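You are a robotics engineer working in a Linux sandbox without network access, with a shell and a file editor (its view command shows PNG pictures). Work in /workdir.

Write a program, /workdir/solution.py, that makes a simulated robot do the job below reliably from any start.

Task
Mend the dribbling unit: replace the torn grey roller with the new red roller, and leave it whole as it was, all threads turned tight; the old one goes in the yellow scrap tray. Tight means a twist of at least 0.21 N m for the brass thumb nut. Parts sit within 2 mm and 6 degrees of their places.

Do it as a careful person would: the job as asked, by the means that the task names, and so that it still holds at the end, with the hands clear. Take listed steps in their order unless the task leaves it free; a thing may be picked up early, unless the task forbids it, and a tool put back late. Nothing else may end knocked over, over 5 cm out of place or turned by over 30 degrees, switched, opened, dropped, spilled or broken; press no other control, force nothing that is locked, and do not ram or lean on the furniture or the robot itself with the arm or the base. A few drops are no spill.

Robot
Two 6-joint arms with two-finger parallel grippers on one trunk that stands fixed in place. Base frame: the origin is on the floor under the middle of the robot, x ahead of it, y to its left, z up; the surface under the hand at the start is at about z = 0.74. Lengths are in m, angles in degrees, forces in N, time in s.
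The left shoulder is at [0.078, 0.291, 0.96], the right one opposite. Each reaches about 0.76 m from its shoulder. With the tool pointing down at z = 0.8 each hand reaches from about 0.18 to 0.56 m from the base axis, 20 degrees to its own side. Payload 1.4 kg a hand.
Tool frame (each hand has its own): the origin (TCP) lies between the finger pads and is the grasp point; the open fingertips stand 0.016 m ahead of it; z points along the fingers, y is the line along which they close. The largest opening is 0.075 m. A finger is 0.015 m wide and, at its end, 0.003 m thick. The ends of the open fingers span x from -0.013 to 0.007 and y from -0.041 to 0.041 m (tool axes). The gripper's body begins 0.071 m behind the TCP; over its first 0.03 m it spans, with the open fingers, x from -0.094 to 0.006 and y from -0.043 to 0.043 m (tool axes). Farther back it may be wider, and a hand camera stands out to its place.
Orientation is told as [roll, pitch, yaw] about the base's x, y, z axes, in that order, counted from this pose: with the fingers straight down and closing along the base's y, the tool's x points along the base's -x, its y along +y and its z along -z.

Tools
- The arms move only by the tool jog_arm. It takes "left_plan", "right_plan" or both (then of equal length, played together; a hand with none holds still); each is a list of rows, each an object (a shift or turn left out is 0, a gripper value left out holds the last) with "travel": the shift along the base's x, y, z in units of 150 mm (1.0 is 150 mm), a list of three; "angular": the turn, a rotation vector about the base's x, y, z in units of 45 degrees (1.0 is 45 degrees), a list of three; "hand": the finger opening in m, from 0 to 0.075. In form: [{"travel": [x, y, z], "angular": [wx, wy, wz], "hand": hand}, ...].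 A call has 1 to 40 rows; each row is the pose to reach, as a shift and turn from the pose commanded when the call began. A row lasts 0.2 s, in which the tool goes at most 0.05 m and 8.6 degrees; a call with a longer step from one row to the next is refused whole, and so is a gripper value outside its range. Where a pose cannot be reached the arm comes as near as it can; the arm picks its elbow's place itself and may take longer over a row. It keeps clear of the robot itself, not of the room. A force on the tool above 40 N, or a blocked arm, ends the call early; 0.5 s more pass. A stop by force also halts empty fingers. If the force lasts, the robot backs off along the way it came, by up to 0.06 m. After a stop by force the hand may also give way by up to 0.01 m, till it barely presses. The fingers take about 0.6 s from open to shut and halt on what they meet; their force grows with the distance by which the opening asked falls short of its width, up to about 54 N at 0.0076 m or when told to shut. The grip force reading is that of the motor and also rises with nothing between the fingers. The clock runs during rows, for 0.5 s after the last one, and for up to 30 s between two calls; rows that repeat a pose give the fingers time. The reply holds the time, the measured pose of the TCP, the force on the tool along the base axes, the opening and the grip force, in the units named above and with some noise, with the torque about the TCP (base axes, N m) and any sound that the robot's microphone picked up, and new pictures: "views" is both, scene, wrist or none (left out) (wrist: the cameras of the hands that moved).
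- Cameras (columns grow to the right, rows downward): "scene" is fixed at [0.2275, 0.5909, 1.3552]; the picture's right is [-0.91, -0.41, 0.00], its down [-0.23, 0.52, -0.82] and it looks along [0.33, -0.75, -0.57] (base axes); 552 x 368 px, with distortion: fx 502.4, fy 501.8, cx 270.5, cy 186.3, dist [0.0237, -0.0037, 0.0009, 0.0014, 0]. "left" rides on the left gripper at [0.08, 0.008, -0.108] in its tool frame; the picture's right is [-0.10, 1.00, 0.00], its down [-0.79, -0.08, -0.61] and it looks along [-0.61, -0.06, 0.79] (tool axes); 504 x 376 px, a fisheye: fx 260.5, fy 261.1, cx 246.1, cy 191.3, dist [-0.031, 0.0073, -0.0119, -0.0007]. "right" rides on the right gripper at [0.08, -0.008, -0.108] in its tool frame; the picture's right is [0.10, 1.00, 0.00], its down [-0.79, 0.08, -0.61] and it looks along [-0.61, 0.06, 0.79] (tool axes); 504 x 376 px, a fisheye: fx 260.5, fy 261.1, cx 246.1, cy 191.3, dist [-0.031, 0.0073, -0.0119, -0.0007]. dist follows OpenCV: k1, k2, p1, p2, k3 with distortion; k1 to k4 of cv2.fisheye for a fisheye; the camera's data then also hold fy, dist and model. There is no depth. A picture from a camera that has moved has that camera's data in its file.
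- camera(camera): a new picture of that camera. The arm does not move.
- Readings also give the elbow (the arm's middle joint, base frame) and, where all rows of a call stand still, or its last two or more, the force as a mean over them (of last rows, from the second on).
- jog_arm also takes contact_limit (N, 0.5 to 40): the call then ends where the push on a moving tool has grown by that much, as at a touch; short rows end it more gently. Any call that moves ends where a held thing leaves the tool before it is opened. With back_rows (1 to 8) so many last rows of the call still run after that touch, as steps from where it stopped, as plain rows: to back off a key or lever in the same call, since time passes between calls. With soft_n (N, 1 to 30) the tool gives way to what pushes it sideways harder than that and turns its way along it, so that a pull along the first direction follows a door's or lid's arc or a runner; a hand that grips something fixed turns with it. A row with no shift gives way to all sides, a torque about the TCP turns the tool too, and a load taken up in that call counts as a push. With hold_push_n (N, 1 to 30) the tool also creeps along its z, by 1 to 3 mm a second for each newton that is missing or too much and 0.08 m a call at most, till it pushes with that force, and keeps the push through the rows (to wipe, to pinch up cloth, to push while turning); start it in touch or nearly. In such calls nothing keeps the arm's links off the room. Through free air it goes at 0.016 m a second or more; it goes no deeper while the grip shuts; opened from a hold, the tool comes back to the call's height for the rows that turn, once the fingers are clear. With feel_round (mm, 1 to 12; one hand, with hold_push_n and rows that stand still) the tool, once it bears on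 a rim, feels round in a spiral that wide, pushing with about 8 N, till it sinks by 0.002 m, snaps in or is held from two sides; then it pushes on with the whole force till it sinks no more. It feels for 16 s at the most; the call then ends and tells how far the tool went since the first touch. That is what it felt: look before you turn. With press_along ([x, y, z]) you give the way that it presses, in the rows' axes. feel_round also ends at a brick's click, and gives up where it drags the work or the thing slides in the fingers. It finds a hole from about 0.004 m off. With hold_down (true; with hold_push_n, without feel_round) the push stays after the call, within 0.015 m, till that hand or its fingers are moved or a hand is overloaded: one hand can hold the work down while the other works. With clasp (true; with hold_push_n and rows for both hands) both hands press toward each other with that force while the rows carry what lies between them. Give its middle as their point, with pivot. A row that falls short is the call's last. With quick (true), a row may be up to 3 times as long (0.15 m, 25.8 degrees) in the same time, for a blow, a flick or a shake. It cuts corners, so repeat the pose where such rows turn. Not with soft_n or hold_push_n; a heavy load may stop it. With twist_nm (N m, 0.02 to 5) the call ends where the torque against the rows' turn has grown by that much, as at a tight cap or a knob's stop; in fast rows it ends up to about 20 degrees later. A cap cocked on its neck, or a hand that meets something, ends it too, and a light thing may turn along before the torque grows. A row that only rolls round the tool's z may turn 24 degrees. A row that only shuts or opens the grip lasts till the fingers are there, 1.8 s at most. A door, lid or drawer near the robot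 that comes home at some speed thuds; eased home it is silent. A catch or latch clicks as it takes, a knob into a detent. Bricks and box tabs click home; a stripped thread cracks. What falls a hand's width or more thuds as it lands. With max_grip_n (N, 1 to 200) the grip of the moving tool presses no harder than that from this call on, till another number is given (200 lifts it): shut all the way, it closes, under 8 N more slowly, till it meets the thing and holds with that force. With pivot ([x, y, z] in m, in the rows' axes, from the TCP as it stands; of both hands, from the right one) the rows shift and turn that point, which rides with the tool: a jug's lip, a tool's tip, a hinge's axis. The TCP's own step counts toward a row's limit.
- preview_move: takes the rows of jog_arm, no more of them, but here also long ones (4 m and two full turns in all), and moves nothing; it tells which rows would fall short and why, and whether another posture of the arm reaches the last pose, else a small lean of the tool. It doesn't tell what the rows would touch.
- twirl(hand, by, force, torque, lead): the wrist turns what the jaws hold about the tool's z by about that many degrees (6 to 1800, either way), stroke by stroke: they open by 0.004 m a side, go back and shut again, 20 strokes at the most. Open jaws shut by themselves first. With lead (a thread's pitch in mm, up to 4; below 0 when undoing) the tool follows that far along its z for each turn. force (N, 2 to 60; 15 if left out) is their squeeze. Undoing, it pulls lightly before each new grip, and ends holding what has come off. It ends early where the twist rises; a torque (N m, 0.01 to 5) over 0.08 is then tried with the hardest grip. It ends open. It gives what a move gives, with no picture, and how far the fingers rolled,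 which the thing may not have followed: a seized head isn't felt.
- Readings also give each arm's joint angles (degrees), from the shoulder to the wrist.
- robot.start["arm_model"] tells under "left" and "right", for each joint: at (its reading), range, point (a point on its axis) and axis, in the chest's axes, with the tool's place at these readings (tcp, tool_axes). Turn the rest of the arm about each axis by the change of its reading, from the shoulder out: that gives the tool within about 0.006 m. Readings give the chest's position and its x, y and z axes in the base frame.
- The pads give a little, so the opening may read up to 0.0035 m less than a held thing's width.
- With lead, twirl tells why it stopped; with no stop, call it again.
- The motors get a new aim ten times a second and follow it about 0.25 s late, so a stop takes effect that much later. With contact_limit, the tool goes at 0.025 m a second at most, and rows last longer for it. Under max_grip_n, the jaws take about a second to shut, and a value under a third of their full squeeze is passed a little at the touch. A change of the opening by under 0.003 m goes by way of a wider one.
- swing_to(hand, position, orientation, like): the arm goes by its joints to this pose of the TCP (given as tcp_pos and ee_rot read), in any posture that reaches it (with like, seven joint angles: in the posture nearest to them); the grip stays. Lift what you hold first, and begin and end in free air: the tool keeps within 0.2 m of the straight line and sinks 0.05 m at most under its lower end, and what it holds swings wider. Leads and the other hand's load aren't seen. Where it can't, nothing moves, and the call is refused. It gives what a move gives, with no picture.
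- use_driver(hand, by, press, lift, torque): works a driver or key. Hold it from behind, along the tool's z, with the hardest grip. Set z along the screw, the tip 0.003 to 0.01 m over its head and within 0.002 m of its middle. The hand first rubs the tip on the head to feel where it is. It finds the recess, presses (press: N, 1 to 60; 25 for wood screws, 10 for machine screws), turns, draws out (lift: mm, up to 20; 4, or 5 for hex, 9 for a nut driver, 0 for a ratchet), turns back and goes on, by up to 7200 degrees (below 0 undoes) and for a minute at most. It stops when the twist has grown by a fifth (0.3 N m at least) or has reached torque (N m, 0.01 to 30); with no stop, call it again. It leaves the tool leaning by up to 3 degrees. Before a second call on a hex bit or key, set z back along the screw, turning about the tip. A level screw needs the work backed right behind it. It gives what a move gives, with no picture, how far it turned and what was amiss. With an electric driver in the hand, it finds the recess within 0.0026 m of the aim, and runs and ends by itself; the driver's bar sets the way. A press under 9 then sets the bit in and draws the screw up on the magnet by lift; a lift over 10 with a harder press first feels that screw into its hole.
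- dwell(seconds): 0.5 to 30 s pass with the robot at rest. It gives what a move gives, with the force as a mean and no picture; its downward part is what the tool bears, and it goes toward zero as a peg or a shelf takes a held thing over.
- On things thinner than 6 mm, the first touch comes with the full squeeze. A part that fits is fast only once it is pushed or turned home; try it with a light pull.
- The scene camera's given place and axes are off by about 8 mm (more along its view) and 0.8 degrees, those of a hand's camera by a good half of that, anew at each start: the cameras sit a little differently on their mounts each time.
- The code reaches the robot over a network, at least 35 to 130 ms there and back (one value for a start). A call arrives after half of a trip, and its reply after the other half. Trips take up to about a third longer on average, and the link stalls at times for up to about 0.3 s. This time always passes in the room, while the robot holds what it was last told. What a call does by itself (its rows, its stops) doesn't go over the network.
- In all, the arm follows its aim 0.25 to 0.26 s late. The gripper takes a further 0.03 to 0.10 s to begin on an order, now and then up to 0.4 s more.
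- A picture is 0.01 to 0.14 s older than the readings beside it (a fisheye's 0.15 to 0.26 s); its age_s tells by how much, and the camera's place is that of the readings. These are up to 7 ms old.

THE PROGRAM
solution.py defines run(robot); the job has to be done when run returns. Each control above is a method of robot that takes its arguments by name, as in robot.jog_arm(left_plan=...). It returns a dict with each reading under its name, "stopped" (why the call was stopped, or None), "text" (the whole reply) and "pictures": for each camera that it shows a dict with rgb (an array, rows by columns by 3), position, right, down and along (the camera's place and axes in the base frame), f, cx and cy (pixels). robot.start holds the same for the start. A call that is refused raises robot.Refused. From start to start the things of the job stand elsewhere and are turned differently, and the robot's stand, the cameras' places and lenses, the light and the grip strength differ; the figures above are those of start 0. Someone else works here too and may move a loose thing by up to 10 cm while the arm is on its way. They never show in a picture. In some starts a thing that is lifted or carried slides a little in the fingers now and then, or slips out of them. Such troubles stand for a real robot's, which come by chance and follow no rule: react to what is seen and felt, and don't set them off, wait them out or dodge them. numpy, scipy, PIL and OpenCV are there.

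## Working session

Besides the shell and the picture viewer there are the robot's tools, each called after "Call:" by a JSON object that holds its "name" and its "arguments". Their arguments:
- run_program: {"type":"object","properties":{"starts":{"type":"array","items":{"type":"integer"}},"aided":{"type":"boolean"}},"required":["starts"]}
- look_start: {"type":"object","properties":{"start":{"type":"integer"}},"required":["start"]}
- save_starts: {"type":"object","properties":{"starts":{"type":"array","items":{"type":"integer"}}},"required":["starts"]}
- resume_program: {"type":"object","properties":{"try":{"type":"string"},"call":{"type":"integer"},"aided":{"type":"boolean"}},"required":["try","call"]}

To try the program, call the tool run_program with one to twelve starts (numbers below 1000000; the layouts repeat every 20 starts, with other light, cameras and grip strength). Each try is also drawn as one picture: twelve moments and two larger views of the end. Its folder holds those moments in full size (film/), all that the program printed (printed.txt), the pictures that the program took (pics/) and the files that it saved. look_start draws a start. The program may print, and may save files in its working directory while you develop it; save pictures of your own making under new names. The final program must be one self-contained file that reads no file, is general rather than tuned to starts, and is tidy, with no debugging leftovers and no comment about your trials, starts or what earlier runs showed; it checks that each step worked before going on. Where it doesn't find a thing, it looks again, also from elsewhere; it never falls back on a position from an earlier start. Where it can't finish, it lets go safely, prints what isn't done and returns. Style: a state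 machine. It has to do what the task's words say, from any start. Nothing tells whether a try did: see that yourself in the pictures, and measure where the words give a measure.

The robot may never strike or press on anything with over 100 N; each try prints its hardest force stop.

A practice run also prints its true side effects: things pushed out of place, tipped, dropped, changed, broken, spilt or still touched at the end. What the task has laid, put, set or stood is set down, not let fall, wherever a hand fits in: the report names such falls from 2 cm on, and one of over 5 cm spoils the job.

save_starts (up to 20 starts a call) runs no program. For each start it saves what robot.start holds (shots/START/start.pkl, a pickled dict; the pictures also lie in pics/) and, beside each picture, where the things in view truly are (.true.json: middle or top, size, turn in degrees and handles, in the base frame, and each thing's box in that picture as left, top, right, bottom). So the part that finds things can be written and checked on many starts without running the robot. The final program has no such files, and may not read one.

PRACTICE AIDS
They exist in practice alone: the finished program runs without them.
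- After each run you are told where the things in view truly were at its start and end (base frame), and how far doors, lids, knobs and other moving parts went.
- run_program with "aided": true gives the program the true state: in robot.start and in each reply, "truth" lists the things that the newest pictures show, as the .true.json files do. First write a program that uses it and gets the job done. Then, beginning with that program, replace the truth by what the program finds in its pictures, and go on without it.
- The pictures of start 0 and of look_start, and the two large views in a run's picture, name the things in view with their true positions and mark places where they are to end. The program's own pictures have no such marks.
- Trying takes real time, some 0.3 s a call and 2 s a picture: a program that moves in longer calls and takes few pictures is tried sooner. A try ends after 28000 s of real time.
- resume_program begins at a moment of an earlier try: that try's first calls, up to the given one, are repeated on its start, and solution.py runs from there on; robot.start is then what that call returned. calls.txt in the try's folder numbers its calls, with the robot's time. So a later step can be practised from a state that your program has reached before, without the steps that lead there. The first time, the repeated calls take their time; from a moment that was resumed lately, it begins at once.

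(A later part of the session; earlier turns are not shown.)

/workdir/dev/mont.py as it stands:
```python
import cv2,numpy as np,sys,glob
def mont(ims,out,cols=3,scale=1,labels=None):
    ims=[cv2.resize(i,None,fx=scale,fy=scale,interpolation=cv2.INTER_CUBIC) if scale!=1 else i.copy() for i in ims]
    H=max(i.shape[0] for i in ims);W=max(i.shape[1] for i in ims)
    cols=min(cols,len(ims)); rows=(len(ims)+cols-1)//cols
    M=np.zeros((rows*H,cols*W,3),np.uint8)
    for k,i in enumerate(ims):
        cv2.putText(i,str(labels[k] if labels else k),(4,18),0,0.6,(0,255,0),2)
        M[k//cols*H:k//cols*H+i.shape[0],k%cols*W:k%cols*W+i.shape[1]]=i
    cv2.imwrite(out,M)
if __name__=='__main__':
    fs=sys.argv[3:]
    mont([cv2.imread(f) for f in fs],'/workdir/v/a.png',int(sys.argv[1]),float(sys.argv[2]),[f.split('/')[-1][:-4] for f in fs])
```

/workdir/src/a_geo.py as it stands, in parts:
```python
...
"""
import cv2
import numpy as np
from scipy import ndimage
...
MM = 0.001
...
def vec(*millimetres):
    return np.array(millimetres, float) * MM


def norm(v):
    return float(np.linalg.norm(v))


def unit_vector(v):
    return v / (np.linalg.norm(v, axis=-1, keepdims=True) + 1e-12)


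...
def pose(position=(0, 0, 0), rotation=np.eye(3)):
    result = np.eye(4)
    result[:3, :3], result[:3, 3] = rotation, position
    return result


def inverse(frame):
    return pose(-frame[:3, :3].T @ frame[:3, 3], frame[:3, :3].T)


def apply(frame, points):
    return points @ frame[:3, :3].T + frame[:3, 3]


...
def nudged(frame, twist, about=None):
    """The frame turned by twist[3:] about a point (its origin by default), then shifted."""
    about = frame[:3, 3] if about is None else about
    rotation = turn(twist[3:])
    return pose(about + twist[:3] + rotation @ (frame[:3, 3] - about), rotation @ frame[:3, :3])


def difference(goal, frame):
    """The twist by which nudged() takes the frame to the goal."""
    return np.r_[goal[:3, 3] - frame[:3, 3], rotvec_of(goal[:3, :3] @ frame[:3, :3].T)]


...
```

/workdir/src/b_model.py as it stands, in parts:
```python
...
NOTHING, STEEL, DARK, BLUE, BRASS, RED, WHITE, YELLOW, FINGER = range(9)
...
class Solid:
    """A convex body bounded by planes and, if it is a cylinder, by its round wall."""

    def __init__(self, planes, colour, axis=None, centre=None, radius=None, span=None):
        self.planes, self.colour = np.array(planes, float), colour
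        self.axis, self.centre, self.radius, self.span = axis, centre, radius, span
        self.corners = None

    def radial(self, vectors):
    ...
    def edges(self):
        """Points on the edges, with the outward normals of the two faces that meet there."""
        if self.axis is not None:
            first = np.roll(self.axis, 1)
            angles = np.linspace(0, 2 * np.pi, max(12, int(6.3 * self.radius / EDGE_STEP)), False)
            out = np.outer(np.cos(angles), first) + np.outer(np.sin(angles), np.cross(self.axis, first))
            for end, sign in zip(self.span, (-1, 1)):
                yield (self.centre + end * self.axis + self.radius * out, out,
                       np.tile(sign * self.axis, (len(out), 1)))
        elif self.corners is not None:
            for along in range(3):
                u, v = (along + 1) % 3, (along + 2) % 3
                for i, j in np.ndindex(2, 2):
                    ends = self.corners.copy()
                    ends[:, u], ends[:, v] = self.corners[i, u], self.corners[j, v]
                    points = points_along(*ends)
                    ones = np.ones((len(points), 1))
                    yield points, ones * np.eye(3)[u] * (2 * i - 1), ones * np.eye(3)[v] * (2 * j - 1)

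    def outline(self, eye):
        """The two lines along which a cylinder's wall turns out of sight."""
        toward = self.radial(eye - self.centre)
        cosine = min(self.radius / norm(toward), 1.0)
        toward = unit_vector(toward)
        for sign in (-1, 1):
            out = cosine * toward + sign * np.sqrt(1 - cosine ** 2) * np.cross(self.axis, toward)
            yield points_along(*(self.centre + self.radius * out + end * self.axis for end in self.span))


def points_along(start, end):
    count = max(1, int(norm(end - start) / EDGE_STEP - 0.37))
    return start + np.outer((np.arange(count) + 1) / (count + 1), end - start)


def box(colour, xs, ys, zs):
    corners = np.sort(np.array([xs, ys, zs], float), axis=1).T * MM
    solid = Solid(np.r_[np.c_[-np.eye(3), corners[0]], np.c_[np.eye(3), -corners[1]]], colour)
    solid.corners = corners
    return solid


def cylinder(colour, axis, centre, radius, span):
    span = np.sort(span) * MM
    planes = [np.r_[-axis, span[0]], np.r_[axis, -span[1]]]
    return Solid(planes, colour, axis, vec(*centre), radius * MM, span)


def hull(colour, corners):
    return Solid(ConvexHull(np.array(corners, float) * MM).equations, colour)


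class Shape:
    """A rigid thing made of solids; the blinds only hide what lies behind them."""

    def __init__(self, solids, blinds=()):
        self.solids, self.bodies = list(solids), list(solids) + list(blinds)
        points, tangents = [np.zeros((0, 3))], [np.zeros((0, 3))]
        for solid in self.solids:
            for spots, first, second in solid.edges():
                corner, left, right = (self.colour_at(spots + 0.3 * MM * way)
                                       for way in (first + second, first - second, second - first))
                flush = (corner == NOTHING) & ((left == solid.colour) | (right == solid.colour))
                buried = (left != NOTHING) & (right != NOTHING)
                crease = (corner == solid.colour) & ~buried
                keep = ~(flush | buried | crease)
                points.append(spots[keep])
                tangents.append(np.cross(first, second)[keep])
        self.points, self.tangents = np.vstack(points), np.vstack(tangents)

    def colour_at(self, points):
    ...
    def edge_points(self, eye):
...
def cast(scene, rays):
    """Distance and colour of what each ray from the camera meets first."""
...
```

```bash
cd /workdir/src && cat > d_vis.py <<'EOF'

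# ------------------------------------------------------------------------------------ vision

def ramp(values, low, high):
    return np.clip((values - low) / (high - low), 0, 1).astype(np.float32)


def sample(image, pixels):
    pixels = pixels.astype(np.float32)
    return cv2.remap(image, pixels[..., 0], pixels[..., 1], cv2.INTER_LINEAR,
                     borderMode=cv2.BORDER_REPLICATE)


class View:
    """One picture with its lens, its colour maps and the camera's pose."""

    def __init__(self, picture):
        self.focal = np.array([picture["f"], picture["fy"]])
        self.centre = np.array([picture["cx"], picture["cy"]])
        self.dist, self.fisheye = picture["dist"], picture["model"] == "fisheye"
        axes = np.array([picture["right"], picture["down"], picture["along"]]).T
        self.camera = pose(picture["position"], Rotation.from_matrix(axes).as_matrix())
        rgb = picture["rgb"].astype(np.float32)
        top, low = rgb.max(axis=2), rgb.min(axis=2)
        grey = np.median(rgb[(top - low < 0.2 * top) & (low > 0.8 * np.percentile(low, 70))], axis=0)
        self.rgb = rgb = rgb * (150 / grey)
        red, green, blue = cv2.split(rgb)
        total = red + green + blue + 15
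        self.light = 0.3 * red + 0.55 * green + 0.15 * blue
        self.tint = {BLUE: ramp((blue - red) / total, 0.06, 0.18),
                     BRASS: ramp((green - blue) / total, 0.07, 0.17) * ramp(red - green, -8, 0),
                     RED: ramp((red - green) / total, 0.14, 0.26) * ramp((green - blue) / total, 0.15, 0.1)}
        self.tint[YELLOW] = self.tint[BRASS]
        self.plain = 1 - np.maximum.reduce(list(self.tint.values()))
        layers = cv2.GaussianBlur(cv2.merge([self.light, 0.4 * (red - green), 0.4 * (blue - green)]), (0, 0), 0.5)
        self.slopes = [cv2.Sobel(layers, cv2.CV_32F, dx, 1 - dx, scale=0.125) for dx in (1, 0)]
        self.level = cv2.blur(self.light, (7, 7)) + 25
        dark = ndimage.label(top < 14)[0]
        rim = np.isin(dark, dark[[0, 0, -1, -1], [0, -1, 0, -1]]) & (dark > 0)
        self.valid = cv2.erode((~rim).astype(np.float32), np.ones((7, 7)), borderValue=0)

    def stretch(self, x):
        k, square = self.dist, x * x
        if self.fisheye:
            return 1 + square * (k[0] + square * (k[1] + square * (k[2] + square * k[3])))
        return 1 + square * (k[0] + square * (k[1] + square * k[4]))

    def pixels(self, points):
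        """Where points in the camera's own axes fall in the picture."""
        radius = np.hypot(points[..., 0], points[..., 1]) + 1e-12
        x = np.minimum(np.arctan2(radius, points[..., 2]), 1.3)
        x = x if self.fisheye else np.tan(x)
        return self.centre + self.focal * points[..., :2] * (x * self.stretch(x) / radius)[..., None]

    def rays(self, pixels):
        flat = (np.asarray(pixels, float) - self.centre) / self.focal
        radius = x = np.linalg.norm(flat, axis=-1) + 1e-12
        for _ in range(8):
            x = radius / self.stretch(np.minimum(x, 1.3))
        angle = x if self.fisheye else np.arctan(x)
        return np.concatenate([flat * (np.sin(angle) / radius)[..., None], np.cos(angle)[..., None]], -1)

    def project(self, points):
        return self.pixels(apply(inverse(self.camera), points))

    def on_level(self, pixels, height):
        """Where the rays through these pixels meet a level plane."""
        rays, eye = self.rays(pixels) @ self.camera[:3, :3].T, self.camera[:3, 3]
        return eye + rays * ((height - eye[2]) / np.minimum(rays[..., 2], -1e-3))[..., None]

    def local(self, scene):
        back = inverse(self.camera)
        return [(shape, back @ frame) for shape, frame in scene]

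    def visible(self, points, scene):
        """Which of these points lie in the picture, hidden by nothing in the scene."""
        points = apply(inverse(self.camera), points)
        depth = cast(self.local(scene), unit_vector(points))[0]
        inside = sample(self.valid, self.pixels(points)[None])[0] > 0.99
        return inside & (depth > np.linalg.norm(points, axis=1) - 1.2 * MM)

    def likeness(self, colours, others, pixels):
        """How well the picture shows each colour, given the colour across the edge."""
        tints = {colour: sample(image, pixels) for colour, image in self.tint.items()}
        result = sample(self.plain, pixels)
        result[colours == NOTHING] = 1
        for colour, values in tints.items():
            own, beside = colours == colour, (colours == NOTHING) & (others == colour)
            result[own], result[beside] = values[own], 1 - values[beside]
        return result


class Edges:
    """The visible edge points of some shapes, and the picture's edges found across each."""

    def __init__(self, view, moving, others, reach):
        scene = moving + others
        points, tangents = [], []
        for shape, frame in moving:
            spots, along = shape.edge_points((inverse(frame) @ view.camera)[:3, 3])
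            points.append(apply(frame, spots))
            tangents.append(along @ frame[:3, :3].T)
        points, tangents = np.vstack(points), np.vstack(tangents)
        pixels = view.project(points)
        along = view.project(points + 0.1 * MM * tangents) - pixels
        normals = unit_vector(along[:, ::-1] * [1, -1])
        sides = [cast(view.local(scene), view.rays(pixels + sign * normals))[1] for sign in (-1.5, 1.5)]
        keep = view.visible(points, scene) & ((sides[0] != NOTHING) | (sides[1] != NOTHING))
        if moving[0][0].bodies[0].colour != FINGER:
            keep &= (sides[0] != FINGER) & (sides[1] != FINGER)
        self.view, self.index = view, np.flatnonzero(keep)
        self.points, self.pixels, self.normals = points[keep], pixels[keep], normals[keep]
        self.sides = [side[keep] for side in sides]
        self.weights = (np.clip(np.linalg.norm(along[keep], axis=1) / 0.15, 0, 1)
                        * np.where(self.sides[0] == self.sides[1], 0.4, 1.0))
        self.steps = np.arange(-reach - 0.5, reach + 0.75, 0.5)
        if keep.any():
            self.measure()

    def measure(self):
        view, normals = self.view, self.normals[:, None, :]
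        pixels = self.pixels[:, None, :] + self.steps[None, :, None] * normals
        dx, dy = (sample(slope, pixels) for slope in view.slopes)
        across = dx * normals[..., :1] + dy * normals[..., 1:]
        slope = np.linalg.norm(across, axis=2)
        aslant = np.linalg.norm(dy * normals[..., :1] - dx * normals[..., 1:], axis=2)
        strength = np.maximum(slope - aslant, 0) / sample(view.level, pixels)
        score = strength ** 2 / (strength ** 2 + 0.035 ** 2) * sample(view.valid, pixels)
        for sign, (own, other) in zip((-1, 1), (self.sides, self.sides[::-1])):
            score *= 0.1 + 0.9 * view.likeness(own, other, pixels + 2 * sign * normals)
            darker = np.isin(own, (DARK, FINGER)) & np.isin(other, (NOTHING, WHITE))
            score[darker] *= across[darker, :, 0] * sign < 0
        before, here, after = slope[:, :-2], slope[:, 1:-1], slope[:, 2:]
        self.scores = score[:, 1:-1] * ((here > before) & (here >= after))
        self.scores *= here / (ndimage.maximum_filter1d(here, 13, axis=1) + 1e-6)
        self.steps = self.steps[1:-1]
        self.places = self.steps + 0.25 * (before - after) / np.minimum(before - 2 * here + after, -1e-6)

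    def rates(self, basis, about):
        """Pixels across each edge for one unit of each motion in the basis."""
        moved = [self.points + 0.01 * (twist[:3] + np.cross(twist[3:], self.points - about)) for twist in basis]
        return ((self.view.project(np.array(moved)) - self.pixels) * self.normals).sum(axis=2).T / 0.01

    def nearest(self, expected, width):
        """The best edge near each expected place, and how much it counts."""
        worth = self.scores * np.exp(-0.5 * (np.clip(self.places - expected[:, None], -99, 99) / width) ** 2)
        rows, best = np.arange(len(worth)), worth.argmax(axis=1)
        return np.clip(self.places[rows, best], -99, 99), worth[rows, best]

    def search(self, rates, start, random):
        """The motion, of many tried, that lays most of the model's edges on the picture's."""
        spread, best = np.ones(len(start)), np.zeros(len(start))
        rows = np.arange(len(rates))[::1 + len(rates) // 400]
        gaps = self.steps[:, None] - self.steps[None, :]
        for width in (3.0, 2.2, 1.6, 1.2, 1.0):
            table = (self.scores[rows, :, None] * np.exp(-0.5 * (gaps / width) ** 2)).max(axis=1)
            table[:, [0, -1]] = 0
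            trials = best + np.r_[[0 * best], random.normal(size=(1500, len(best)))] * spread
            columns = np.clip(np.rint(2 * (trials @ rates[rows].T - self.steps[0])), 0, len(gaps) - 1)
            worth = table[np.arange(len(rows)), columns.astype(int)] @ self.weights[rows]
            worth = worth / self.weights[rows].sum() - 0.002 * ((trials + start) ** 2).sum(axis=1)
            elite = trials[np.argsort(-worth)[:30]]
            best, spread = elite[0], 1.2 * elite.std(axis=0) + 0.03
        return best


class Fit:
    """Moves shapes, within the motions of a basis of one-sigma twists, onto their edges in a view."""

    def __init__(self, view, moving, others, basis, about, reaches=(14, 7, 3, 3)):
        self.motion, self.match, self.count = np.eye(4), 0.0, 0.0
        self.amounts, self.spread = np.zeros(len(basis)), np.eye(len(basis))
        random = np.random.default_rng(0)
        for reach in reaches:
            edges = Edges(view, [(shape, self.motion @ frame) for shape, frame in moving], others, reach)
            if len(edges.points) < 12:
                self.match = 0.0
                return
            rates = edges.rates(basis, about + self.amounts @ basis[:, :3])
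            step = edges.search(rates, self.amounts, random) if reach > 4 else 0 * self.amounts
            for width in (1.8, 1.4, 1.0, 0.8, 0.8):
                places, worth = edges.nearest(rates @ step, width)
                weighted = rates.T * worth * edges.weights
                self.spread = np.linalg.inv(weighted @ rates + np.eye(len(step)))
                step = self.spread @ (weighted @ places - self.amounts)
            self.amounts = self.amounts + step
            self.motion = nudged(np.eye(4), self.amounts @ basis, about)
            self.count = float(worth @ edges.weights)
            self.match = self.count / edges.weights.sum()


def freedom(shifts, turns, frame=np.eye(4)):
    """A basis of shifts (mm) along and turns (degrees) about a frame's axes."""
    basis = np.zeros((6, 6))
    basis[:3, :3] = (frame[:3, :3] * vec(*shifts)).T
    basis[3:, 3:] = (frame[:3, :3] * np.radians(turns)).T
    return basis[np.r_[shifts, turns] != 0]

EOF
cd ../dev; cat > lib.py <<'EOF'
import glob,pickle,sys
for _f in sorted(glob.glob('/workdir/src/[a-y]_*.py')): exec(compile(open(_f).read(),_f,'exec'))
from mont import mont
np.set_printoptions(precision=2,suppress=True,linewidth=200)
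def draw(view,moving,others=(),s=3,box=None,gamma=0.6,pad=12,col=None):
    im=(255*np.clip(view.rgb[:,:,::-1]/255.,0,1)**gamma).astype(np.uint8)
    e=Edges(view,list(moving),list(others),3)
    if box is None:
        if len(e.pixels)==0: box=(0,0,504,376)
        else:
            lo=np.maximum(e.pixels.min(0)-pad,0).astype(int);hi=(e.pixels.max(0)+pad).astype(int); box=(*lo,*hi)
    x0,y0,x1,y1=box
    c=cv2.resize(im[y0:y1,x0:x1],None,fx=s,fy=s,interpolation=cv2.INTER_CUBIC)
    if len(e.pixels):
      pl,w=e.nearest(np.zeros(len(e.pixels)),0.8)
      for p,ww in zip(e.pixels,w):
        q=((p-[x0,y0]+.5)*s-.5)*16
        cv2.circle(c,(int(q[0]),int(q[1])),14,col or ((0,255,0) if ww>0.3 else (0,0,255)),-1,cv2.LINE_AA,4)
    return c
EOF
cat > ba1.py <<'EOF'
from lib import *
import time
D=dict(px0=-47.5,px1=47.5,py=85,pz=8,sx=41,sy=78,sr=2.7,cx0=-29,cx1=30,cyi=47,cyo=58,cz=46,ax0=-27,ayi=46.5,ayo=60,az=56,bx0=6,bx1=29,by=60,rx0=10,rx1=24,ry=25,rz=68,nr=13.8,nz0=60,nz1=70,nx=17)
def model(d):
    s=[box(DARK,(d['px0'],d['px1']),(-d['py'],d['py']),(0,d['pz']))]
    for k in (-1,1):
        s+=[box(STEEL,(d['cx0'],d['cx1']),(k*d['cyi'],k*d['cyo']),(d['pz'],d['cz']))]
        s+=[box(BLUE,(d['ax0'],d['bx0']+1),(k*d['ayi'],k*d['ayo']),(d['cz'],d['az']))]
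        s+=[cylinder(BRASS,Z,(d['nx'],k*52,0),d['nr'],(d['nz0'],d['nz1']))]
        s+=[cylinder(WHITE,Z,(j*d['sx'],k*d['sy'],0),d['sr'],(d['pz']-1,d['pz']+0.6)) for j in (-1,1)]
    s+=[box(BLUE,(d['bx0'],d['bx1']),(-d['by'],d['by']),(d['cz'],d['az'])),box(BLUE,(d['rx0'],d['rx1']),(-d['ry'],d['ry']),(d['az']-1,d['rz']))]
    return Shape(s,[cylinder(STEEL,Y,(-14,0,38),13,(-46,34)),box(STEEL,(-10,15),(-47,5),(8,30))])
def fingers(o):
    o=o*500
    return Shape([],[hull(FINGER,[(x,k*(o+y),z) for x,y,z in [(8,-1,17),(-3,-1,17),(8,3,17),(-3,3,17),(8,-1,-70),(8,38,-58),(-65,-1,-70),(-40,35,-60)]]) for k in (-1,1)]+[box(FINGER,(-90,12),(-70,70),(-100,-58))])
if __name__=='__main__':
    L=[l for l in pickle.load(open('../runs/003_start2/log.pkl','rb')) if l['cam']=='left']
    U=pose([0.49,0.05,0.74]); m=model(D); ims=[]
    for l in L:
        t=time.time(); v=View(l['pic']); r=l['read']
        tool=pose(r['left_tcp_pos'],Rotation.from_euler('xyz',r['left_ee_rot'],degrees=True).as_matrix()@FINGERS_DOWN)
        oth=[(fingers(r['left_opening']),tool)]
        f=Fit(v,[(m,U)],oth,freedom((5,5,5),(2,2,2)),tool[:3,3],(24,12,6,3,3))
        print(f.amounts*[5,5,5,2,2,2],round(f.match,2),int(f.count),np.sqrt(np.diag(f.spread))*[5,5,5,2,2,2],round(time.time()-t,2))
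        ims.append(draw(v,[(m,f.motion@U)],oth,2))
    mont(ims,'../v/a.png',3)
EOF
python3 ba1.py
```

```text
[-4.16 -1.72 -4.85  0.2   1.23 -2.76] 0.61 297 [0.86 0.59 0.32 0.19 0.3  0.13] 1.44
[-0.78 -1.5  -4.52 -0.47 -0.01 -2.53] 0.63 327 [0.49 0.32 0.21 0.15 0.26 0.11] 1.45
[ 1.42 -4.08 -2.85  0.06 -0.17 -2.65] 0.62 422 [0.26 0.18 0.13 0.1  0.17 0.08] 1.42
[ 4.21 -2.23 -2.5   0.93 -0.35 -2.09] 0.65 432 [0.26 0.12 0.15 0.09 0.15 0.09] 0.88
[ 2.95 -1.79 -2.45  0.49  0.28 -2.  ] 0.62 385 [0.28 0.13 0.15 0.09 0.17 0.1 ] 0.85
[ 2.06 -4.83 -1.65  0.47 -1.39 -1.92] 0.57 232 [0.26 0.19 0.2  0.18 0.17 0.17] 0.86
[ 0.   -3.66 -2.24  0.    0.9  -2.1 ] 0.57 393 [0.25 0.11 0.15 0.08 0.14 0.09] 1.11
[ 1.58 -2.6  -3.03  0.4   0.59 -2.21] 0.58 323 [0.3  0.17 0.16 0.13 0.21 0.14] 0.83
[ 1.89 -4.7  -4.62 -0.12 -1.27 -2.62] 0.6 368 [0.19 0.19 0.2  0.11 0.11 0.08] 1.16
[-1.97 -2.07 -5.46  0.38 -0.77 -2.6 ] 0.59 372 [0.16 0.18 0.2  0.12 0.1  0.07] 1.07
[ 1.89 -2.43 -3.09  0.03 -0.41 -2.29] 0.62 394 [0.28 0.18 0.16 0.11 0.16 0.08] 1.06
[-0.86 -1.33 -2.97 -0.88  0.73 -2.32] 0.57 392 [0.25 0.18 0.18 0.11 0.14 0.08] 0.91
```

View /workdir/v/a.png

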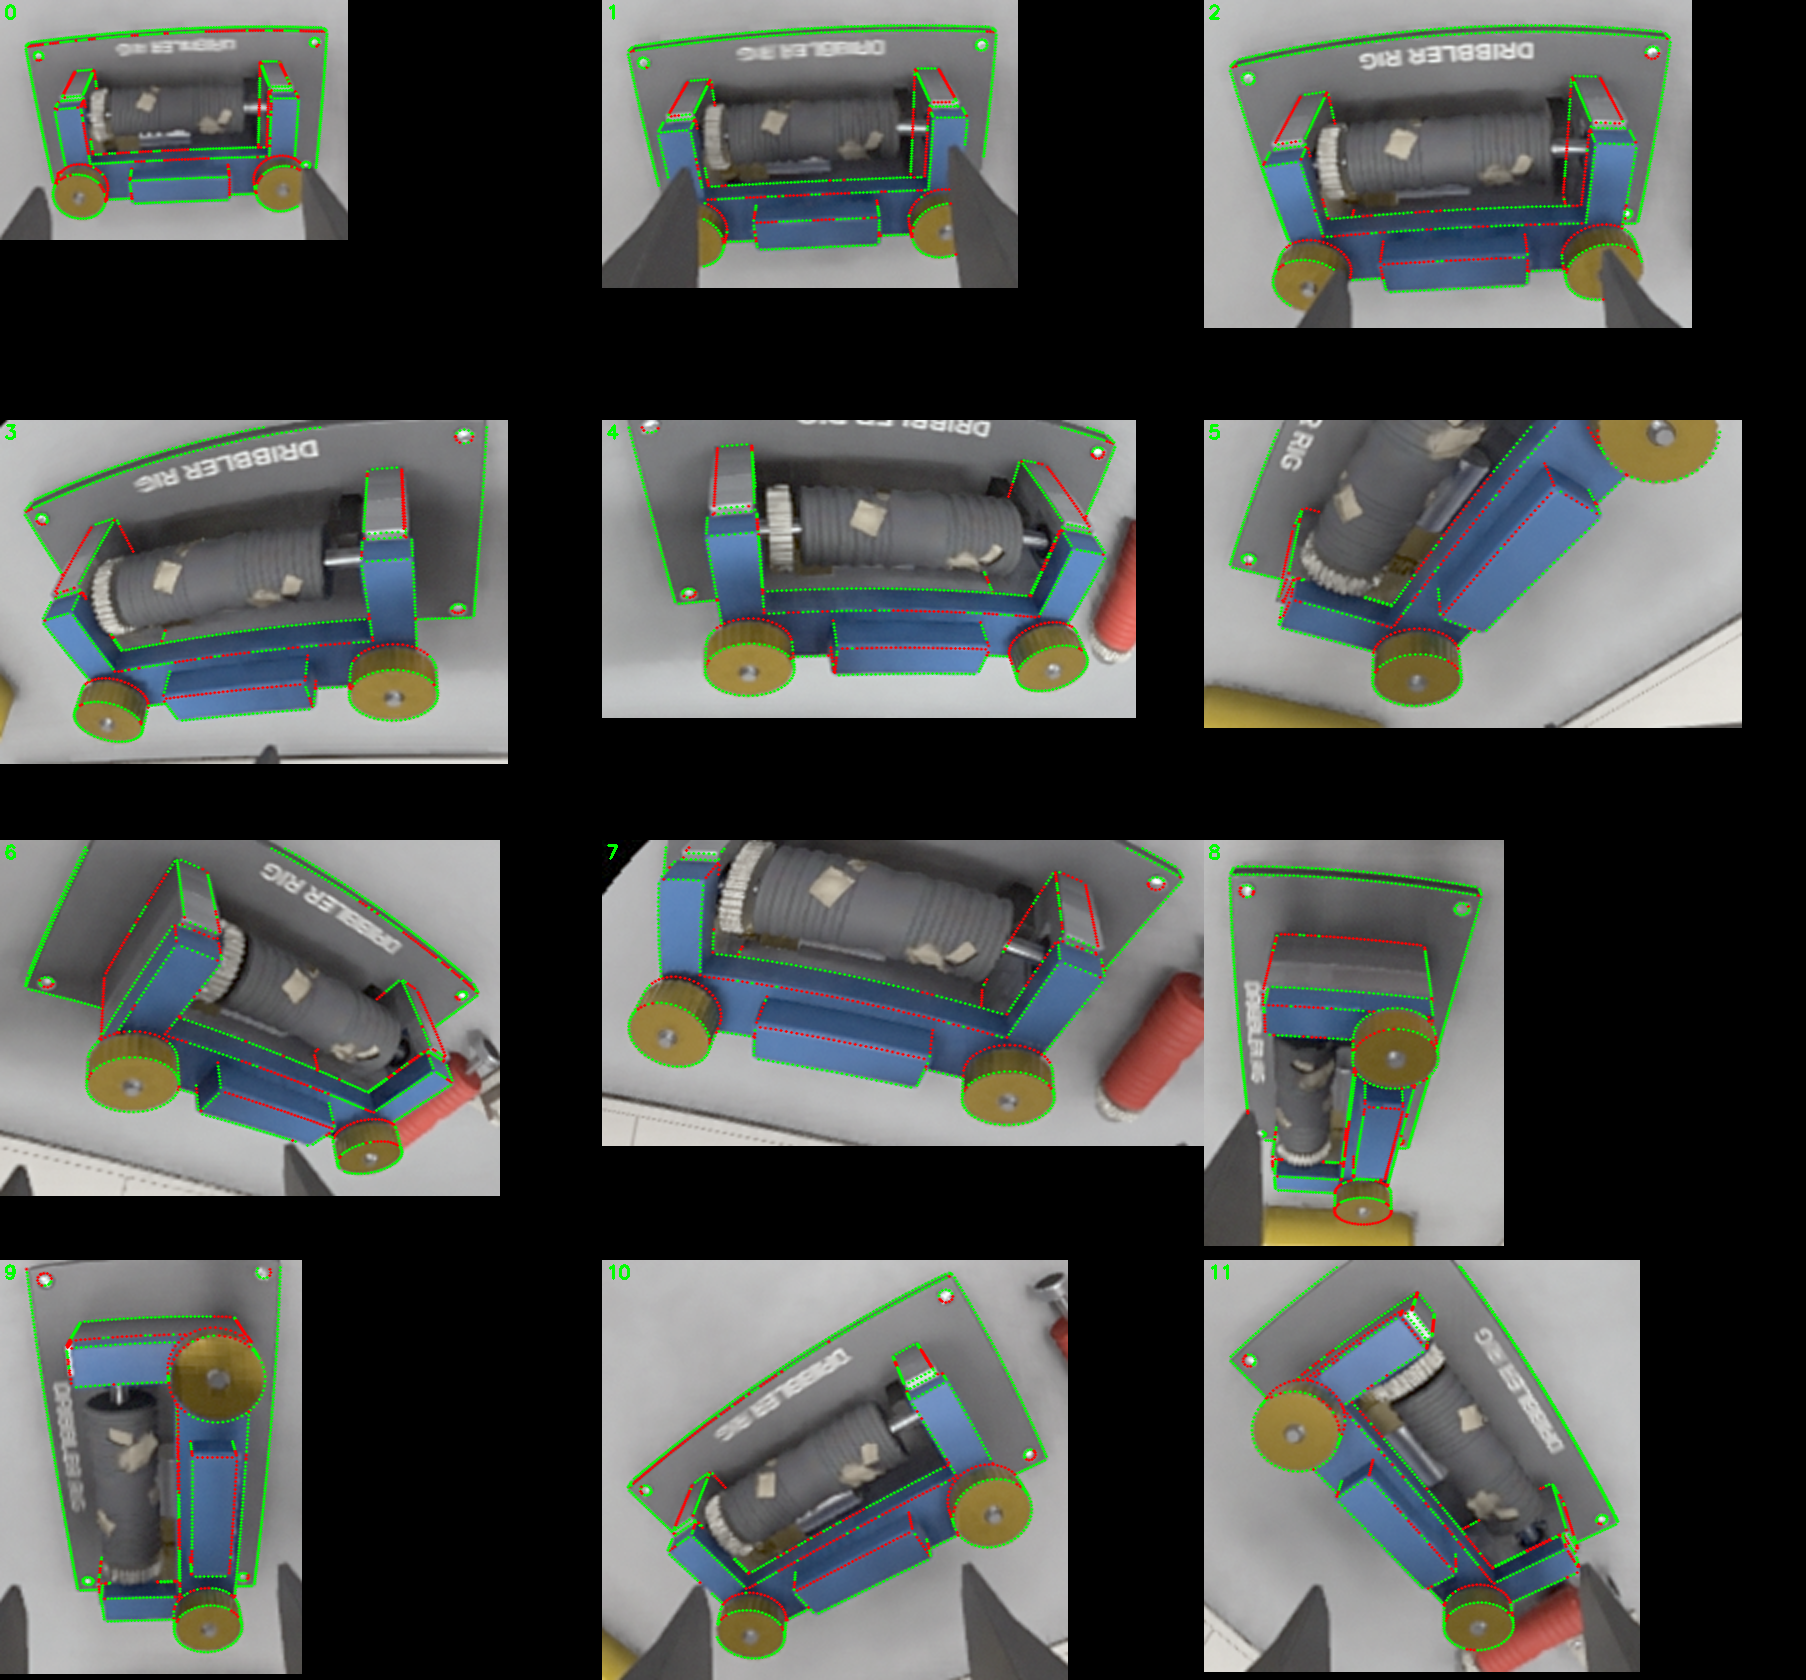

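```bash
cd /workdir/dev; cat > ba.py <<'EOF'
from lib import *
def tool_of(r,h): return pose(r[h+'_tcp_pos'],Rotation.from_euler('xyz',r[h+'_ee_rot'],degrees=True).as_matrix()@FINGERS_DOWN)
def bundle(obs,D,free,widths=(2,1.5,1.2,1,0.8,0.8),sig=3.0):
    """obs: list of dict(view, model(fn of dims), T, others, basis, about, [u])"""
    D=dict(D); D0=dict(D); K=len(free)
    for w in widths:
        H=np.eye(K)/sig**2; g=np.array([(D0[k]-D[k]) for k in free])/sig**2; back=[]; cache={}
        for o in obs:
            o.setdefault('u',np.zeros(len(o['basis'])))
            key=o['model']
            if key not in cache: cache[key]=[key(D)]+[key({**D,k:D[k]+1e-4}) for k in free]
            ms=cache[key]; v=o['view']
            T=nudged(np.eye(4),o['u']@o['basis'],o['about'])@o['T']; o['Tf']=T
            e=Edges(v,[(ms[0],T)],o['others'],5)
            eye=(inverse(T)@v.camera)[:3,3]
            Jd=[]
            n0=len(ms[0].edge_points(eye)[0])
            for m in ms[1:]:
                P=m.edge_points(eye)[0]
                if len(P)!=n0: print('topology',free[len(Jd)]); Jd.append(np.zeros(len(e.points))); continue
                Jd.append(((v.project(apply(T,P[e.index]))-e.pixels)*e.normals).sum(1)/1e-4)
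            Jd=np.array(Jd).T; Ju=e.rates(o['basis'],o['about'])
            pl,wo=e.nearest(np.zeros(len(Jd)),w); W=wo*e.weights; o['match']=W.sum()/e.weights.sum()
            A=(Ju.T*W)@Ju+np.eye(Ju.shape[1]); B=(Ju.T*W)@Jd; a=(Ju.T*W)@pl-o['u']; Ai=np.linalg.inv(A)
            H+=(Jd.T*W)@Jd-B.T@Ai@B; g+=(Jd.T*W)@pl-B.T@Ai@a; back.append((Ai,B,a))
        dd=np.linalg.solve(H,g)
        for k,x in zip(free,dd): D[k]+=x
        for o,(Ai,B,a) in zip(obs,back): o['u']=o['u']+Ai@(a-B@dd)
        print(w,np.mean([o['match'] for o in obs]).round(3))
    sd=np.sqrt(np.diag(np.linalg.inv(H)))
    print(', '.join(f'{k}={D[k]:.2f}({s:.2f})' for k,s in zip(free,sd)))
    return D
EOF
cat > ba2.py <<'EOF'
from ba import *
from ba1 import D,model,fingers
L=[l for l in pickle.load(open('../runs/003_start2/log.pkl','rb')) if l['cam']=='left']
D.update(nz0=61.5,nz1=71,rz=68.5)
U=pose([0.49,0.05,0.74]); obs=[]
for l in L:
    v=View(l['pic']); tool=tool_of(l['read'],'left'); oth=[(fingers(0.075),tool)]; B=freedom((8,8,8),(3,3,3))
    f=Fit(v,[(model(D),U)],oth,B,tool[:3,3],(24,12,6,3,3))
    obs.append(dict(view=v,model=model,T=U,others=oth,basis=B,about=tool[:3,3],u=f.amounts))
D=bundle(obs,D,[k for k in D if k not in('az','nx')],(2,2,1.5,1.5,1.2,1.2,1,0.8,0.8))
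for o in obs: print(o['u']*[8,8,8,3,3,3])
mont([draw(o['view'],[(model(D),o['Tf'])],o['others'],3) for o in [obs[i] for i in (2,3,6,8)]],'../v/a.png',2)
EOF
python3 ba2.py
cat > ba3.py <<'EOF'
from ba import *
from ba1 import fingers
# fingertip: top of each finger's outline in all start pictures
def tip(v,side,tool,o):
    p=v.project(apply(tool,vec(6,side*(o*500+1),16)))
    x0,y0=int(p[0])-22,int(p[1])-22
    return v.light[y0:y0+70,x0:x0+44]
ims=[]
for i in range(10):
    s=pickle.load(open(f'../shots/{i}/start.pkl','rb'))
    for h in ('left','right'):
        v=View(s['pictures'][h]); t=tool_of(s,h)
        ims.append(cv2.cvtColor(np.clip(np.hstack([tip(v,-1,t,0.075),tip(v,1,t,0.075)])*1.5,0,255).astype(np.uint8),cv2.COLOR_GRAY2BGR))
mont(ims,'../v/b.png',5,3.5)
EOF
python3 ba3.py
```

```text
topology ayi
topology ayi
topology ayi
topology ayi
topology ayi
topology ayi
topology ayi
topology ayi
topology ayi
topology ayi
topology ayi
topology ayi
2 0.73
2 0.758
1.5 0.745
1.5 0.744
1.2 0.728
1.2 0.729
1 0.716
0.8 0.697
0.8 0.698
px0=-47.40(0.10), px1=48.67(0.16), py=85.03(0.10), pz=7.44(0.14), sx=41.11(0.11), sy=77.99(0.13), sr=1.89(0.07), cx0=-29.63(0.09), cx1=30.37(0.26), cyi=47.15(0.08), cyo=59.00(0.08), cz=46.82(0.08), ax0=-26.78(0.08), ayi=46.09(0.06), ayo=59.97(0.07), bx0=5.04(0.07), bx1=29.08(0.10), by=60.03(0.14), rx0=9.00(0.12), rx1=24.59(0.13), ry=25.54(0.08), rz=67.48(0.13), nr=13.74(0.03), nz0=61.54(0.11), nz1=70.29(0.09)
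[-4.05 -1.7  -4.61  0.19  1.3  -2.76]
[-0.94 -1.41 -4.28 -0.52 -0.04 -2.54]
[ 0.72 -3.97 -2.66  0.03 -0.54 -2.62]
[ 3.9  -1.98 -2.67  0.77 -0.54 -2.08]
[ 2.48 -2.11 -2.46  0.64  0.07 -2.  ]
[ 2.86 -5.02 -2.4  -0.07 -0.97 -2.42]
[ 0.17 -3.85 -2.75  0.29  0.93 -2.06]
[ 1.28 -2.6  -2.87  0.43  0.47 -2.25]
[ 2.58 -4.7  -5.88 -0.49 -0.66 -2.61]
[-0.58 -2.   -6.93 -0.33  0.18 -2.69]
[ 2.04 -2.25 -3.12 -0.08 -0.27 -2.31]
[ 0.03 -1.38 -3.44 -0.66  1.19 -2.28]
```

View /workdir/v/a.png

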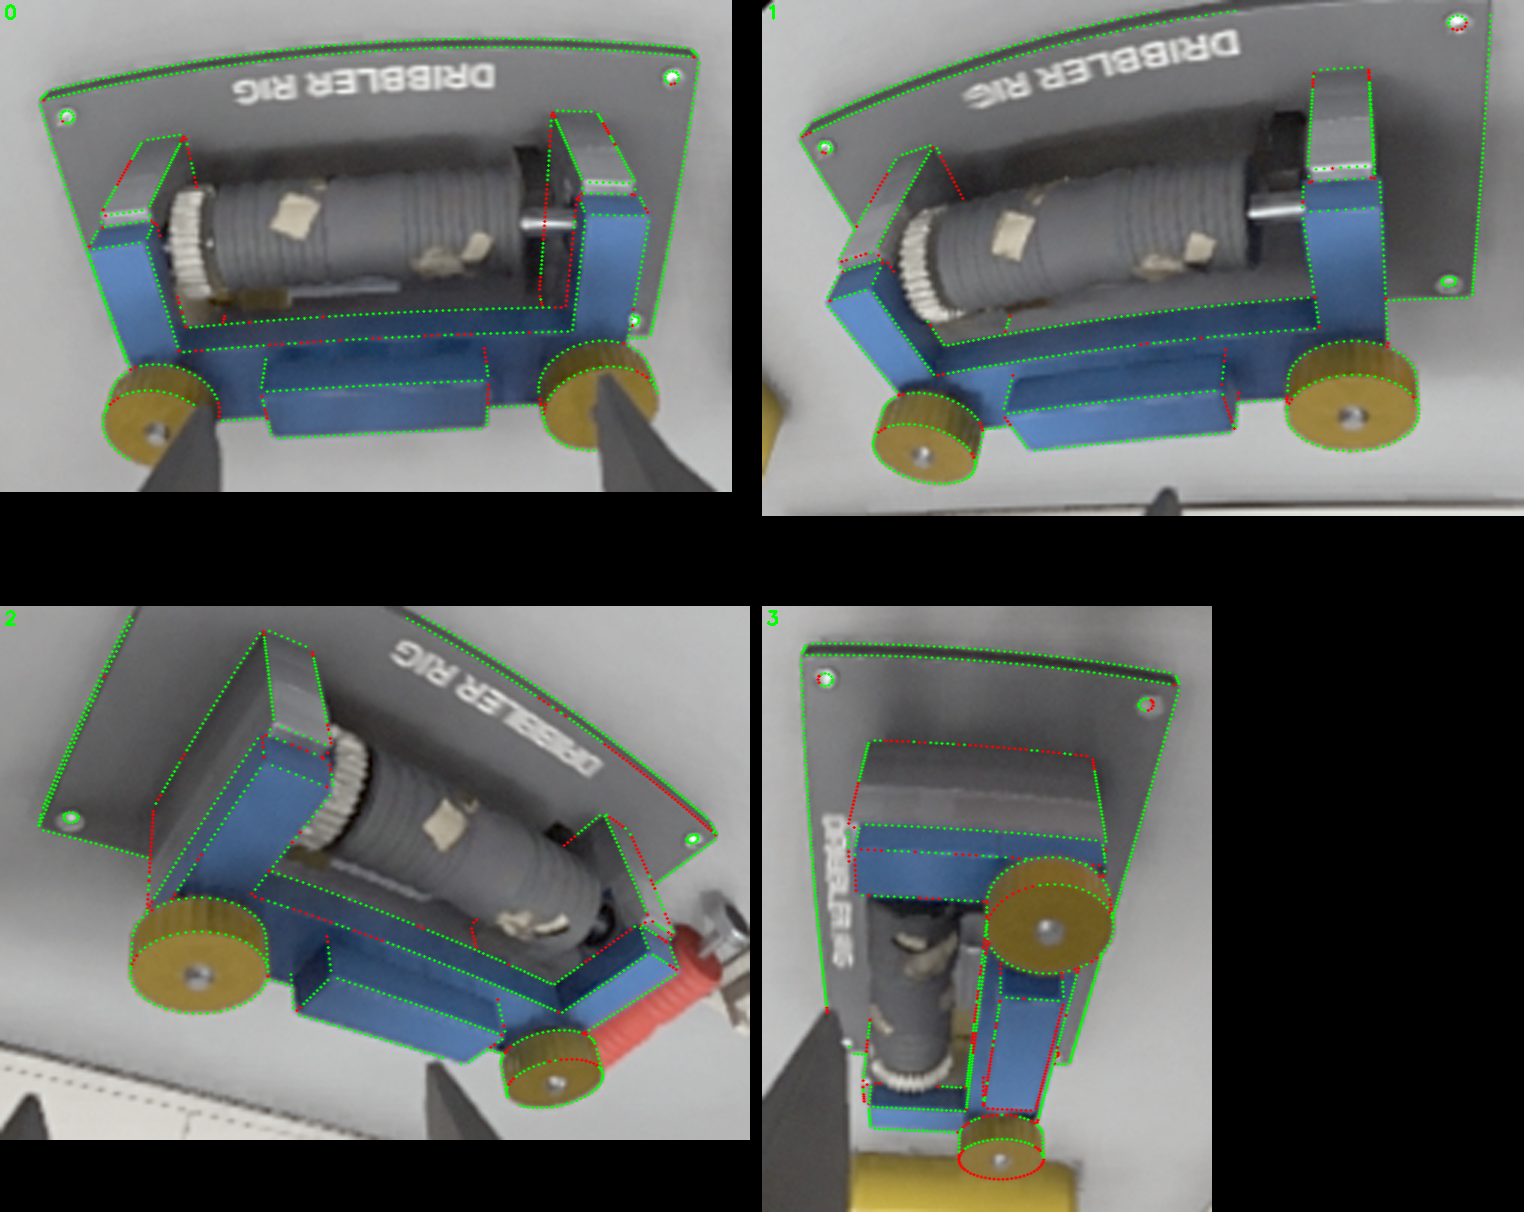

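View /workdir/v/b.png

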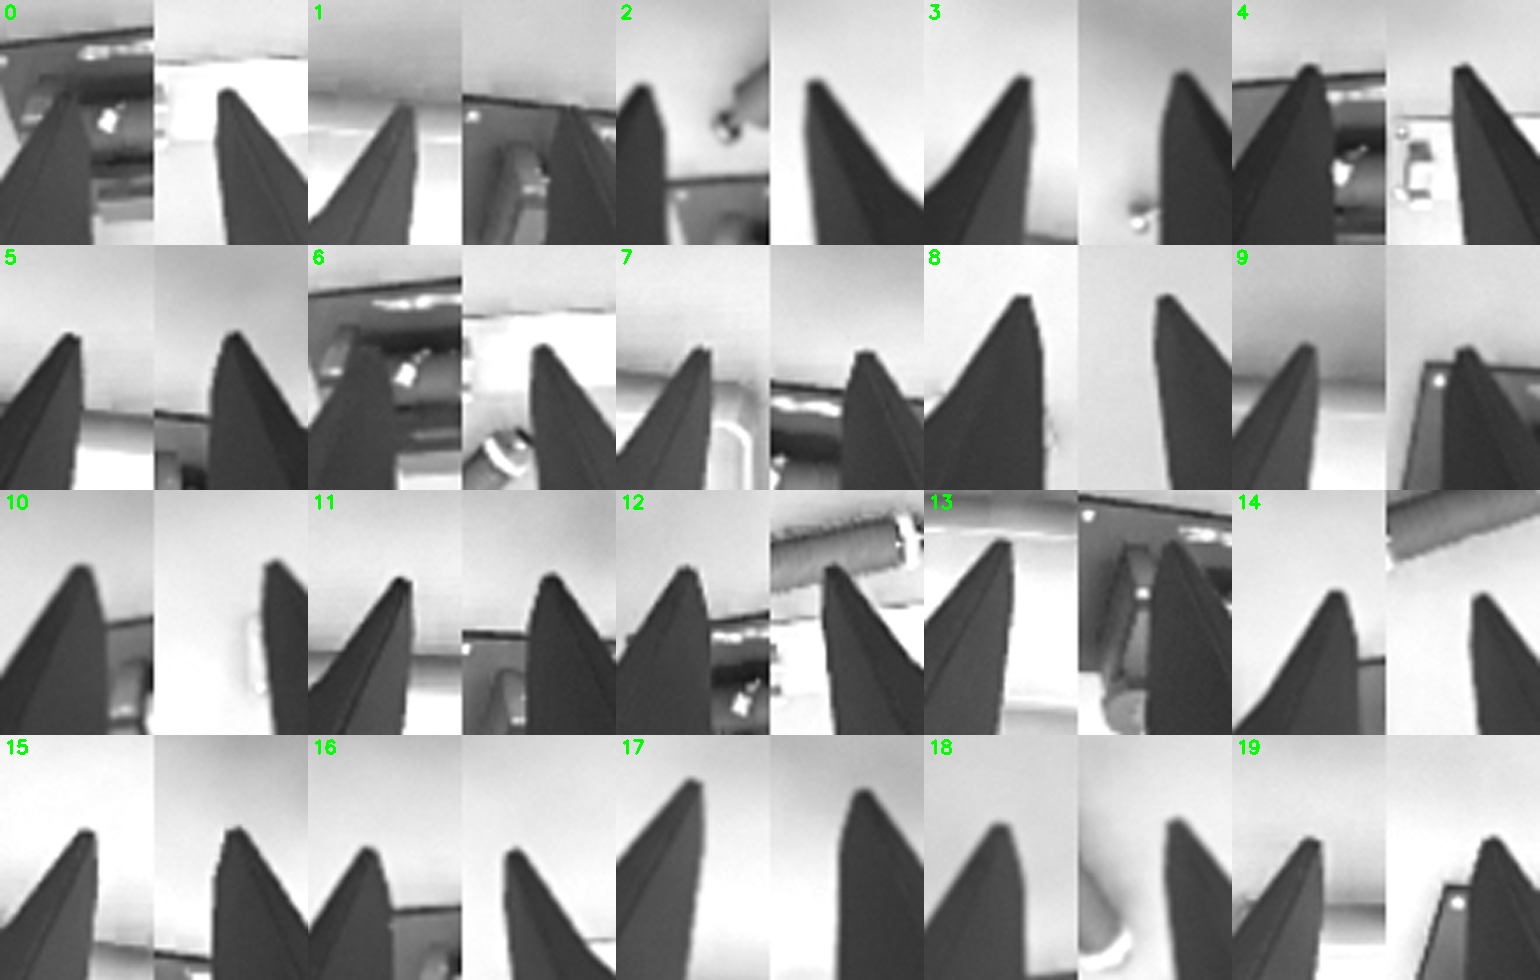

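```bash
cd /workdir/src; python3 - <<'EOF'
s=open('b_model.py').read()
a=s.index("        elif self.corners is not None:"); b=s.index("    def outline(self, eye):")
s=s[:a]+'''        for start, end, first, second in self.ridges:
            points = points_along(start, end)
            yield points, np.tile(first, (len(points), 1)), np.tile(second, (len(points), 1))

'''+s[b:]
s=s.replace('''    def __init__(self, planes, colour, axis=None, centre=None, radius=None, span=None):
        self.planes, self.colour = np.array(planes, float), colour
        self.axis, self.centre, self.radius, self.span = axis, centre, radius, span
        self.corners = None
''','''    def __init__(self, planes, colour, ridges=(), axis=None, centre=None, radius=None, span=None):
        self.planes, self.colour, self.ridges = np.array(planes, float), colour, ridges
        self.axis, self.centre, self.radius, self.span = axis, centre, radius, span
''')
a=s.index("def box("); b=s.index("class Shape")
s=s[:a]+'''def hull(colour, corners):
    corners = np.array(corners, float) * MM
    skin, faces = ConvexHull(corners), {}
    for triangle, plane in zip(skin.simplices, skin.equations):
        for pair in itertools.combinations(sorted(triangle), 2):
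            faces.setdefault(pair, []).append(plane[:3])
    ridges = [(corners[i], corners[j], first, second)
              for (i, j), (first, second) in sorted(faces.items()) if first @ second < 0.9]
    return Solid(np.unique(skin.equations.round(9), axis=0), colour, ridges)


def box(colour, xs, ys, zs):
    return hull(colour, list(itertools.product(xs, ys, zs)))


def cylinder(colour, axis, centre, radius, span):
    span = np.sort(span) * MM
    planes = [np.r_[-axis, span[0]], np.r_[axis, -span[1]]]
    return Solid(planes, colour, (), axis, vec(*centre), radius * MM, span)


'''+s[b:]
s=s.replace("tangents.append(np.cross(first, second)[keep])","tangents.append(unit_vector(np.cross(first, second))[keep])")
open('b_model.py','w').write(s)
s=open('a_geo.py').read().replace('import cv2\n','import itertools\n\nimport cv2\n'); open('a_geo.py','w').write(s)
s=open('d_vis.py').read()
s=s.replace('''        if moving[0][0].bodies[0].colour != FINGER:
            keep &= (sides[0] != FINGER) & (sides[1] != FINGER)
''','''        fingers = (sides[0] == FINGER).astype(int) + (sides[1] == FINGER)
        keep &= fingers == (moving[0][0].solids[0].colour == FINGER)
''')
open('d_vis.py','w').write(s)
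EOF
cd ../dev; cat > ba3.py <<'EOF'
from ba import *
D=dict(xa=6.0,za=16,t=2.2,xc=-2.1,xe=6.01,t2=8,xg=-15,g=0.0,zr=-4)
def mk(o):
    def model(d):
        c=[(d['xa'],0,d['za']),(d['xa'],d['t'],d['za']),(d['xc'],0,d['za']),(d['xc'],d['t'],d['za']),(d['xe'],0,d['zr']),(d['xe'],d['t2'],d['zr']),(d['xg'],0,d['zr']),(d['xg'],d['t2']-3,d['zr'])]
        r=c[4:]+[(6,0,-70),(6,38,-58),(-62,0,-70),(-40,35,-60)]
        return Shape([hull(FINGER,[(x,k*(o*500+d['g']+y),z) for x,y,z in c]) for k in (-1,1)],[hull(FINGER,[(x,k*(o*500+d['g']+y),z) for x,y,z in r]) for k in (-1,1)])
    return model
m75=mk(0.075); obs=[]
sg=np.array([3,3,3,.3,.3,.3]); 
for i in range(20):
    s=pickle.load(open(f'../shots/{i}/start.pkl','rb'))
    for h in ('left','right'):
        v=View(s['pictures'][h]); t=tool_of(s,h); B=freedom(sg[:3],sg[3:],t)
        f=Fit(v,[(m75(D),t)],[],B,v.camera[:3,3],(20,10,6,3))
        if f.match>0.55: obs.append(dict(view=v,model=m75,T=t,others=[],basis=B,about=v.camera[:3,3],u=f.amounts,h=h))
print(len(obs))
D=bundle(obs,D,['xa','za','t','xc','t2','xg'],(2,2,1.5,1.2,1,0.8))
U=np.array([o['u']*sg for o in obs]); print(U.mean(0),U.std(0))
for h in ('left','right'): print(h,np.array([o['u']*sg for o in obs if o['h']==h]).mean(0))
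ims=[draw(o['view'],[(m75(D),o['Tf'])],[],4) for o in obs[:6]]
L=pickle.load(open('../runs/005_start2/log.pkl','rb'))
for l in L[:4]:
    v=View(l['pic']); t=tool_of(l['read'],'left'); B=freedom(sg[:3],sg[3:],t); m=mk(l['read']['left_opening'])(D)
    f=Fit(v,[(m,t)],[],B,v.camera[:3,3],(20,10,6,3)); print(l['read']['left_opening'],f.amounts*sg,f.match,difference(inverse(t)@f.motion@t,np.eye(4))[:3]*1000)
    ims.append(draw(v,[(m,f.motion@t)],[],4))
mont(ims,'../v/a.png',2)
EOF
python3 ba3.py
```

```text
17
2 0.823
2 0.913
1.5 0.91
1.2 0.9
1 0.888
0.8 0.868
xa=6.31(0.56), za=8.65(0.31), t=2.81(0.15), xc=-4.36(0.65), t2=5.32(0.46), xg=-15.31(0.68)
[-0.37 -0.45  7.45  0.01  0.11  0.01] [3.95 3.38 3.82 0.1  0.06 0.11]
left [-0.2  -0.24  6.73 -0.02  0.11 -0.02]
right [-0.57 -0.69  8.26  0.04  0.12  0.04]
0.0749 [-0.1  -0.67 10.94 -0.11  0.17  0.1 ] 0.8393961708282155 [ 0.24 -0.6  11.19]
0.0499 [ 0.16 -1.01 10.6  -0.03  0.17  0.  ] 0.844019896443112 [ 0.48 -0.95 10.84]
0.0298 [ 0.59 -1.16  9.78 -0.12  0.16 -0.04] 0.8825473844377628 [ 0.88 -0.89 10.01]
0.0148 [ 1.96 -0.58  6.92 -0.02  0.15 -0.05] 0.7664169928281869 [ 2.23 -0.48  7.13]
```

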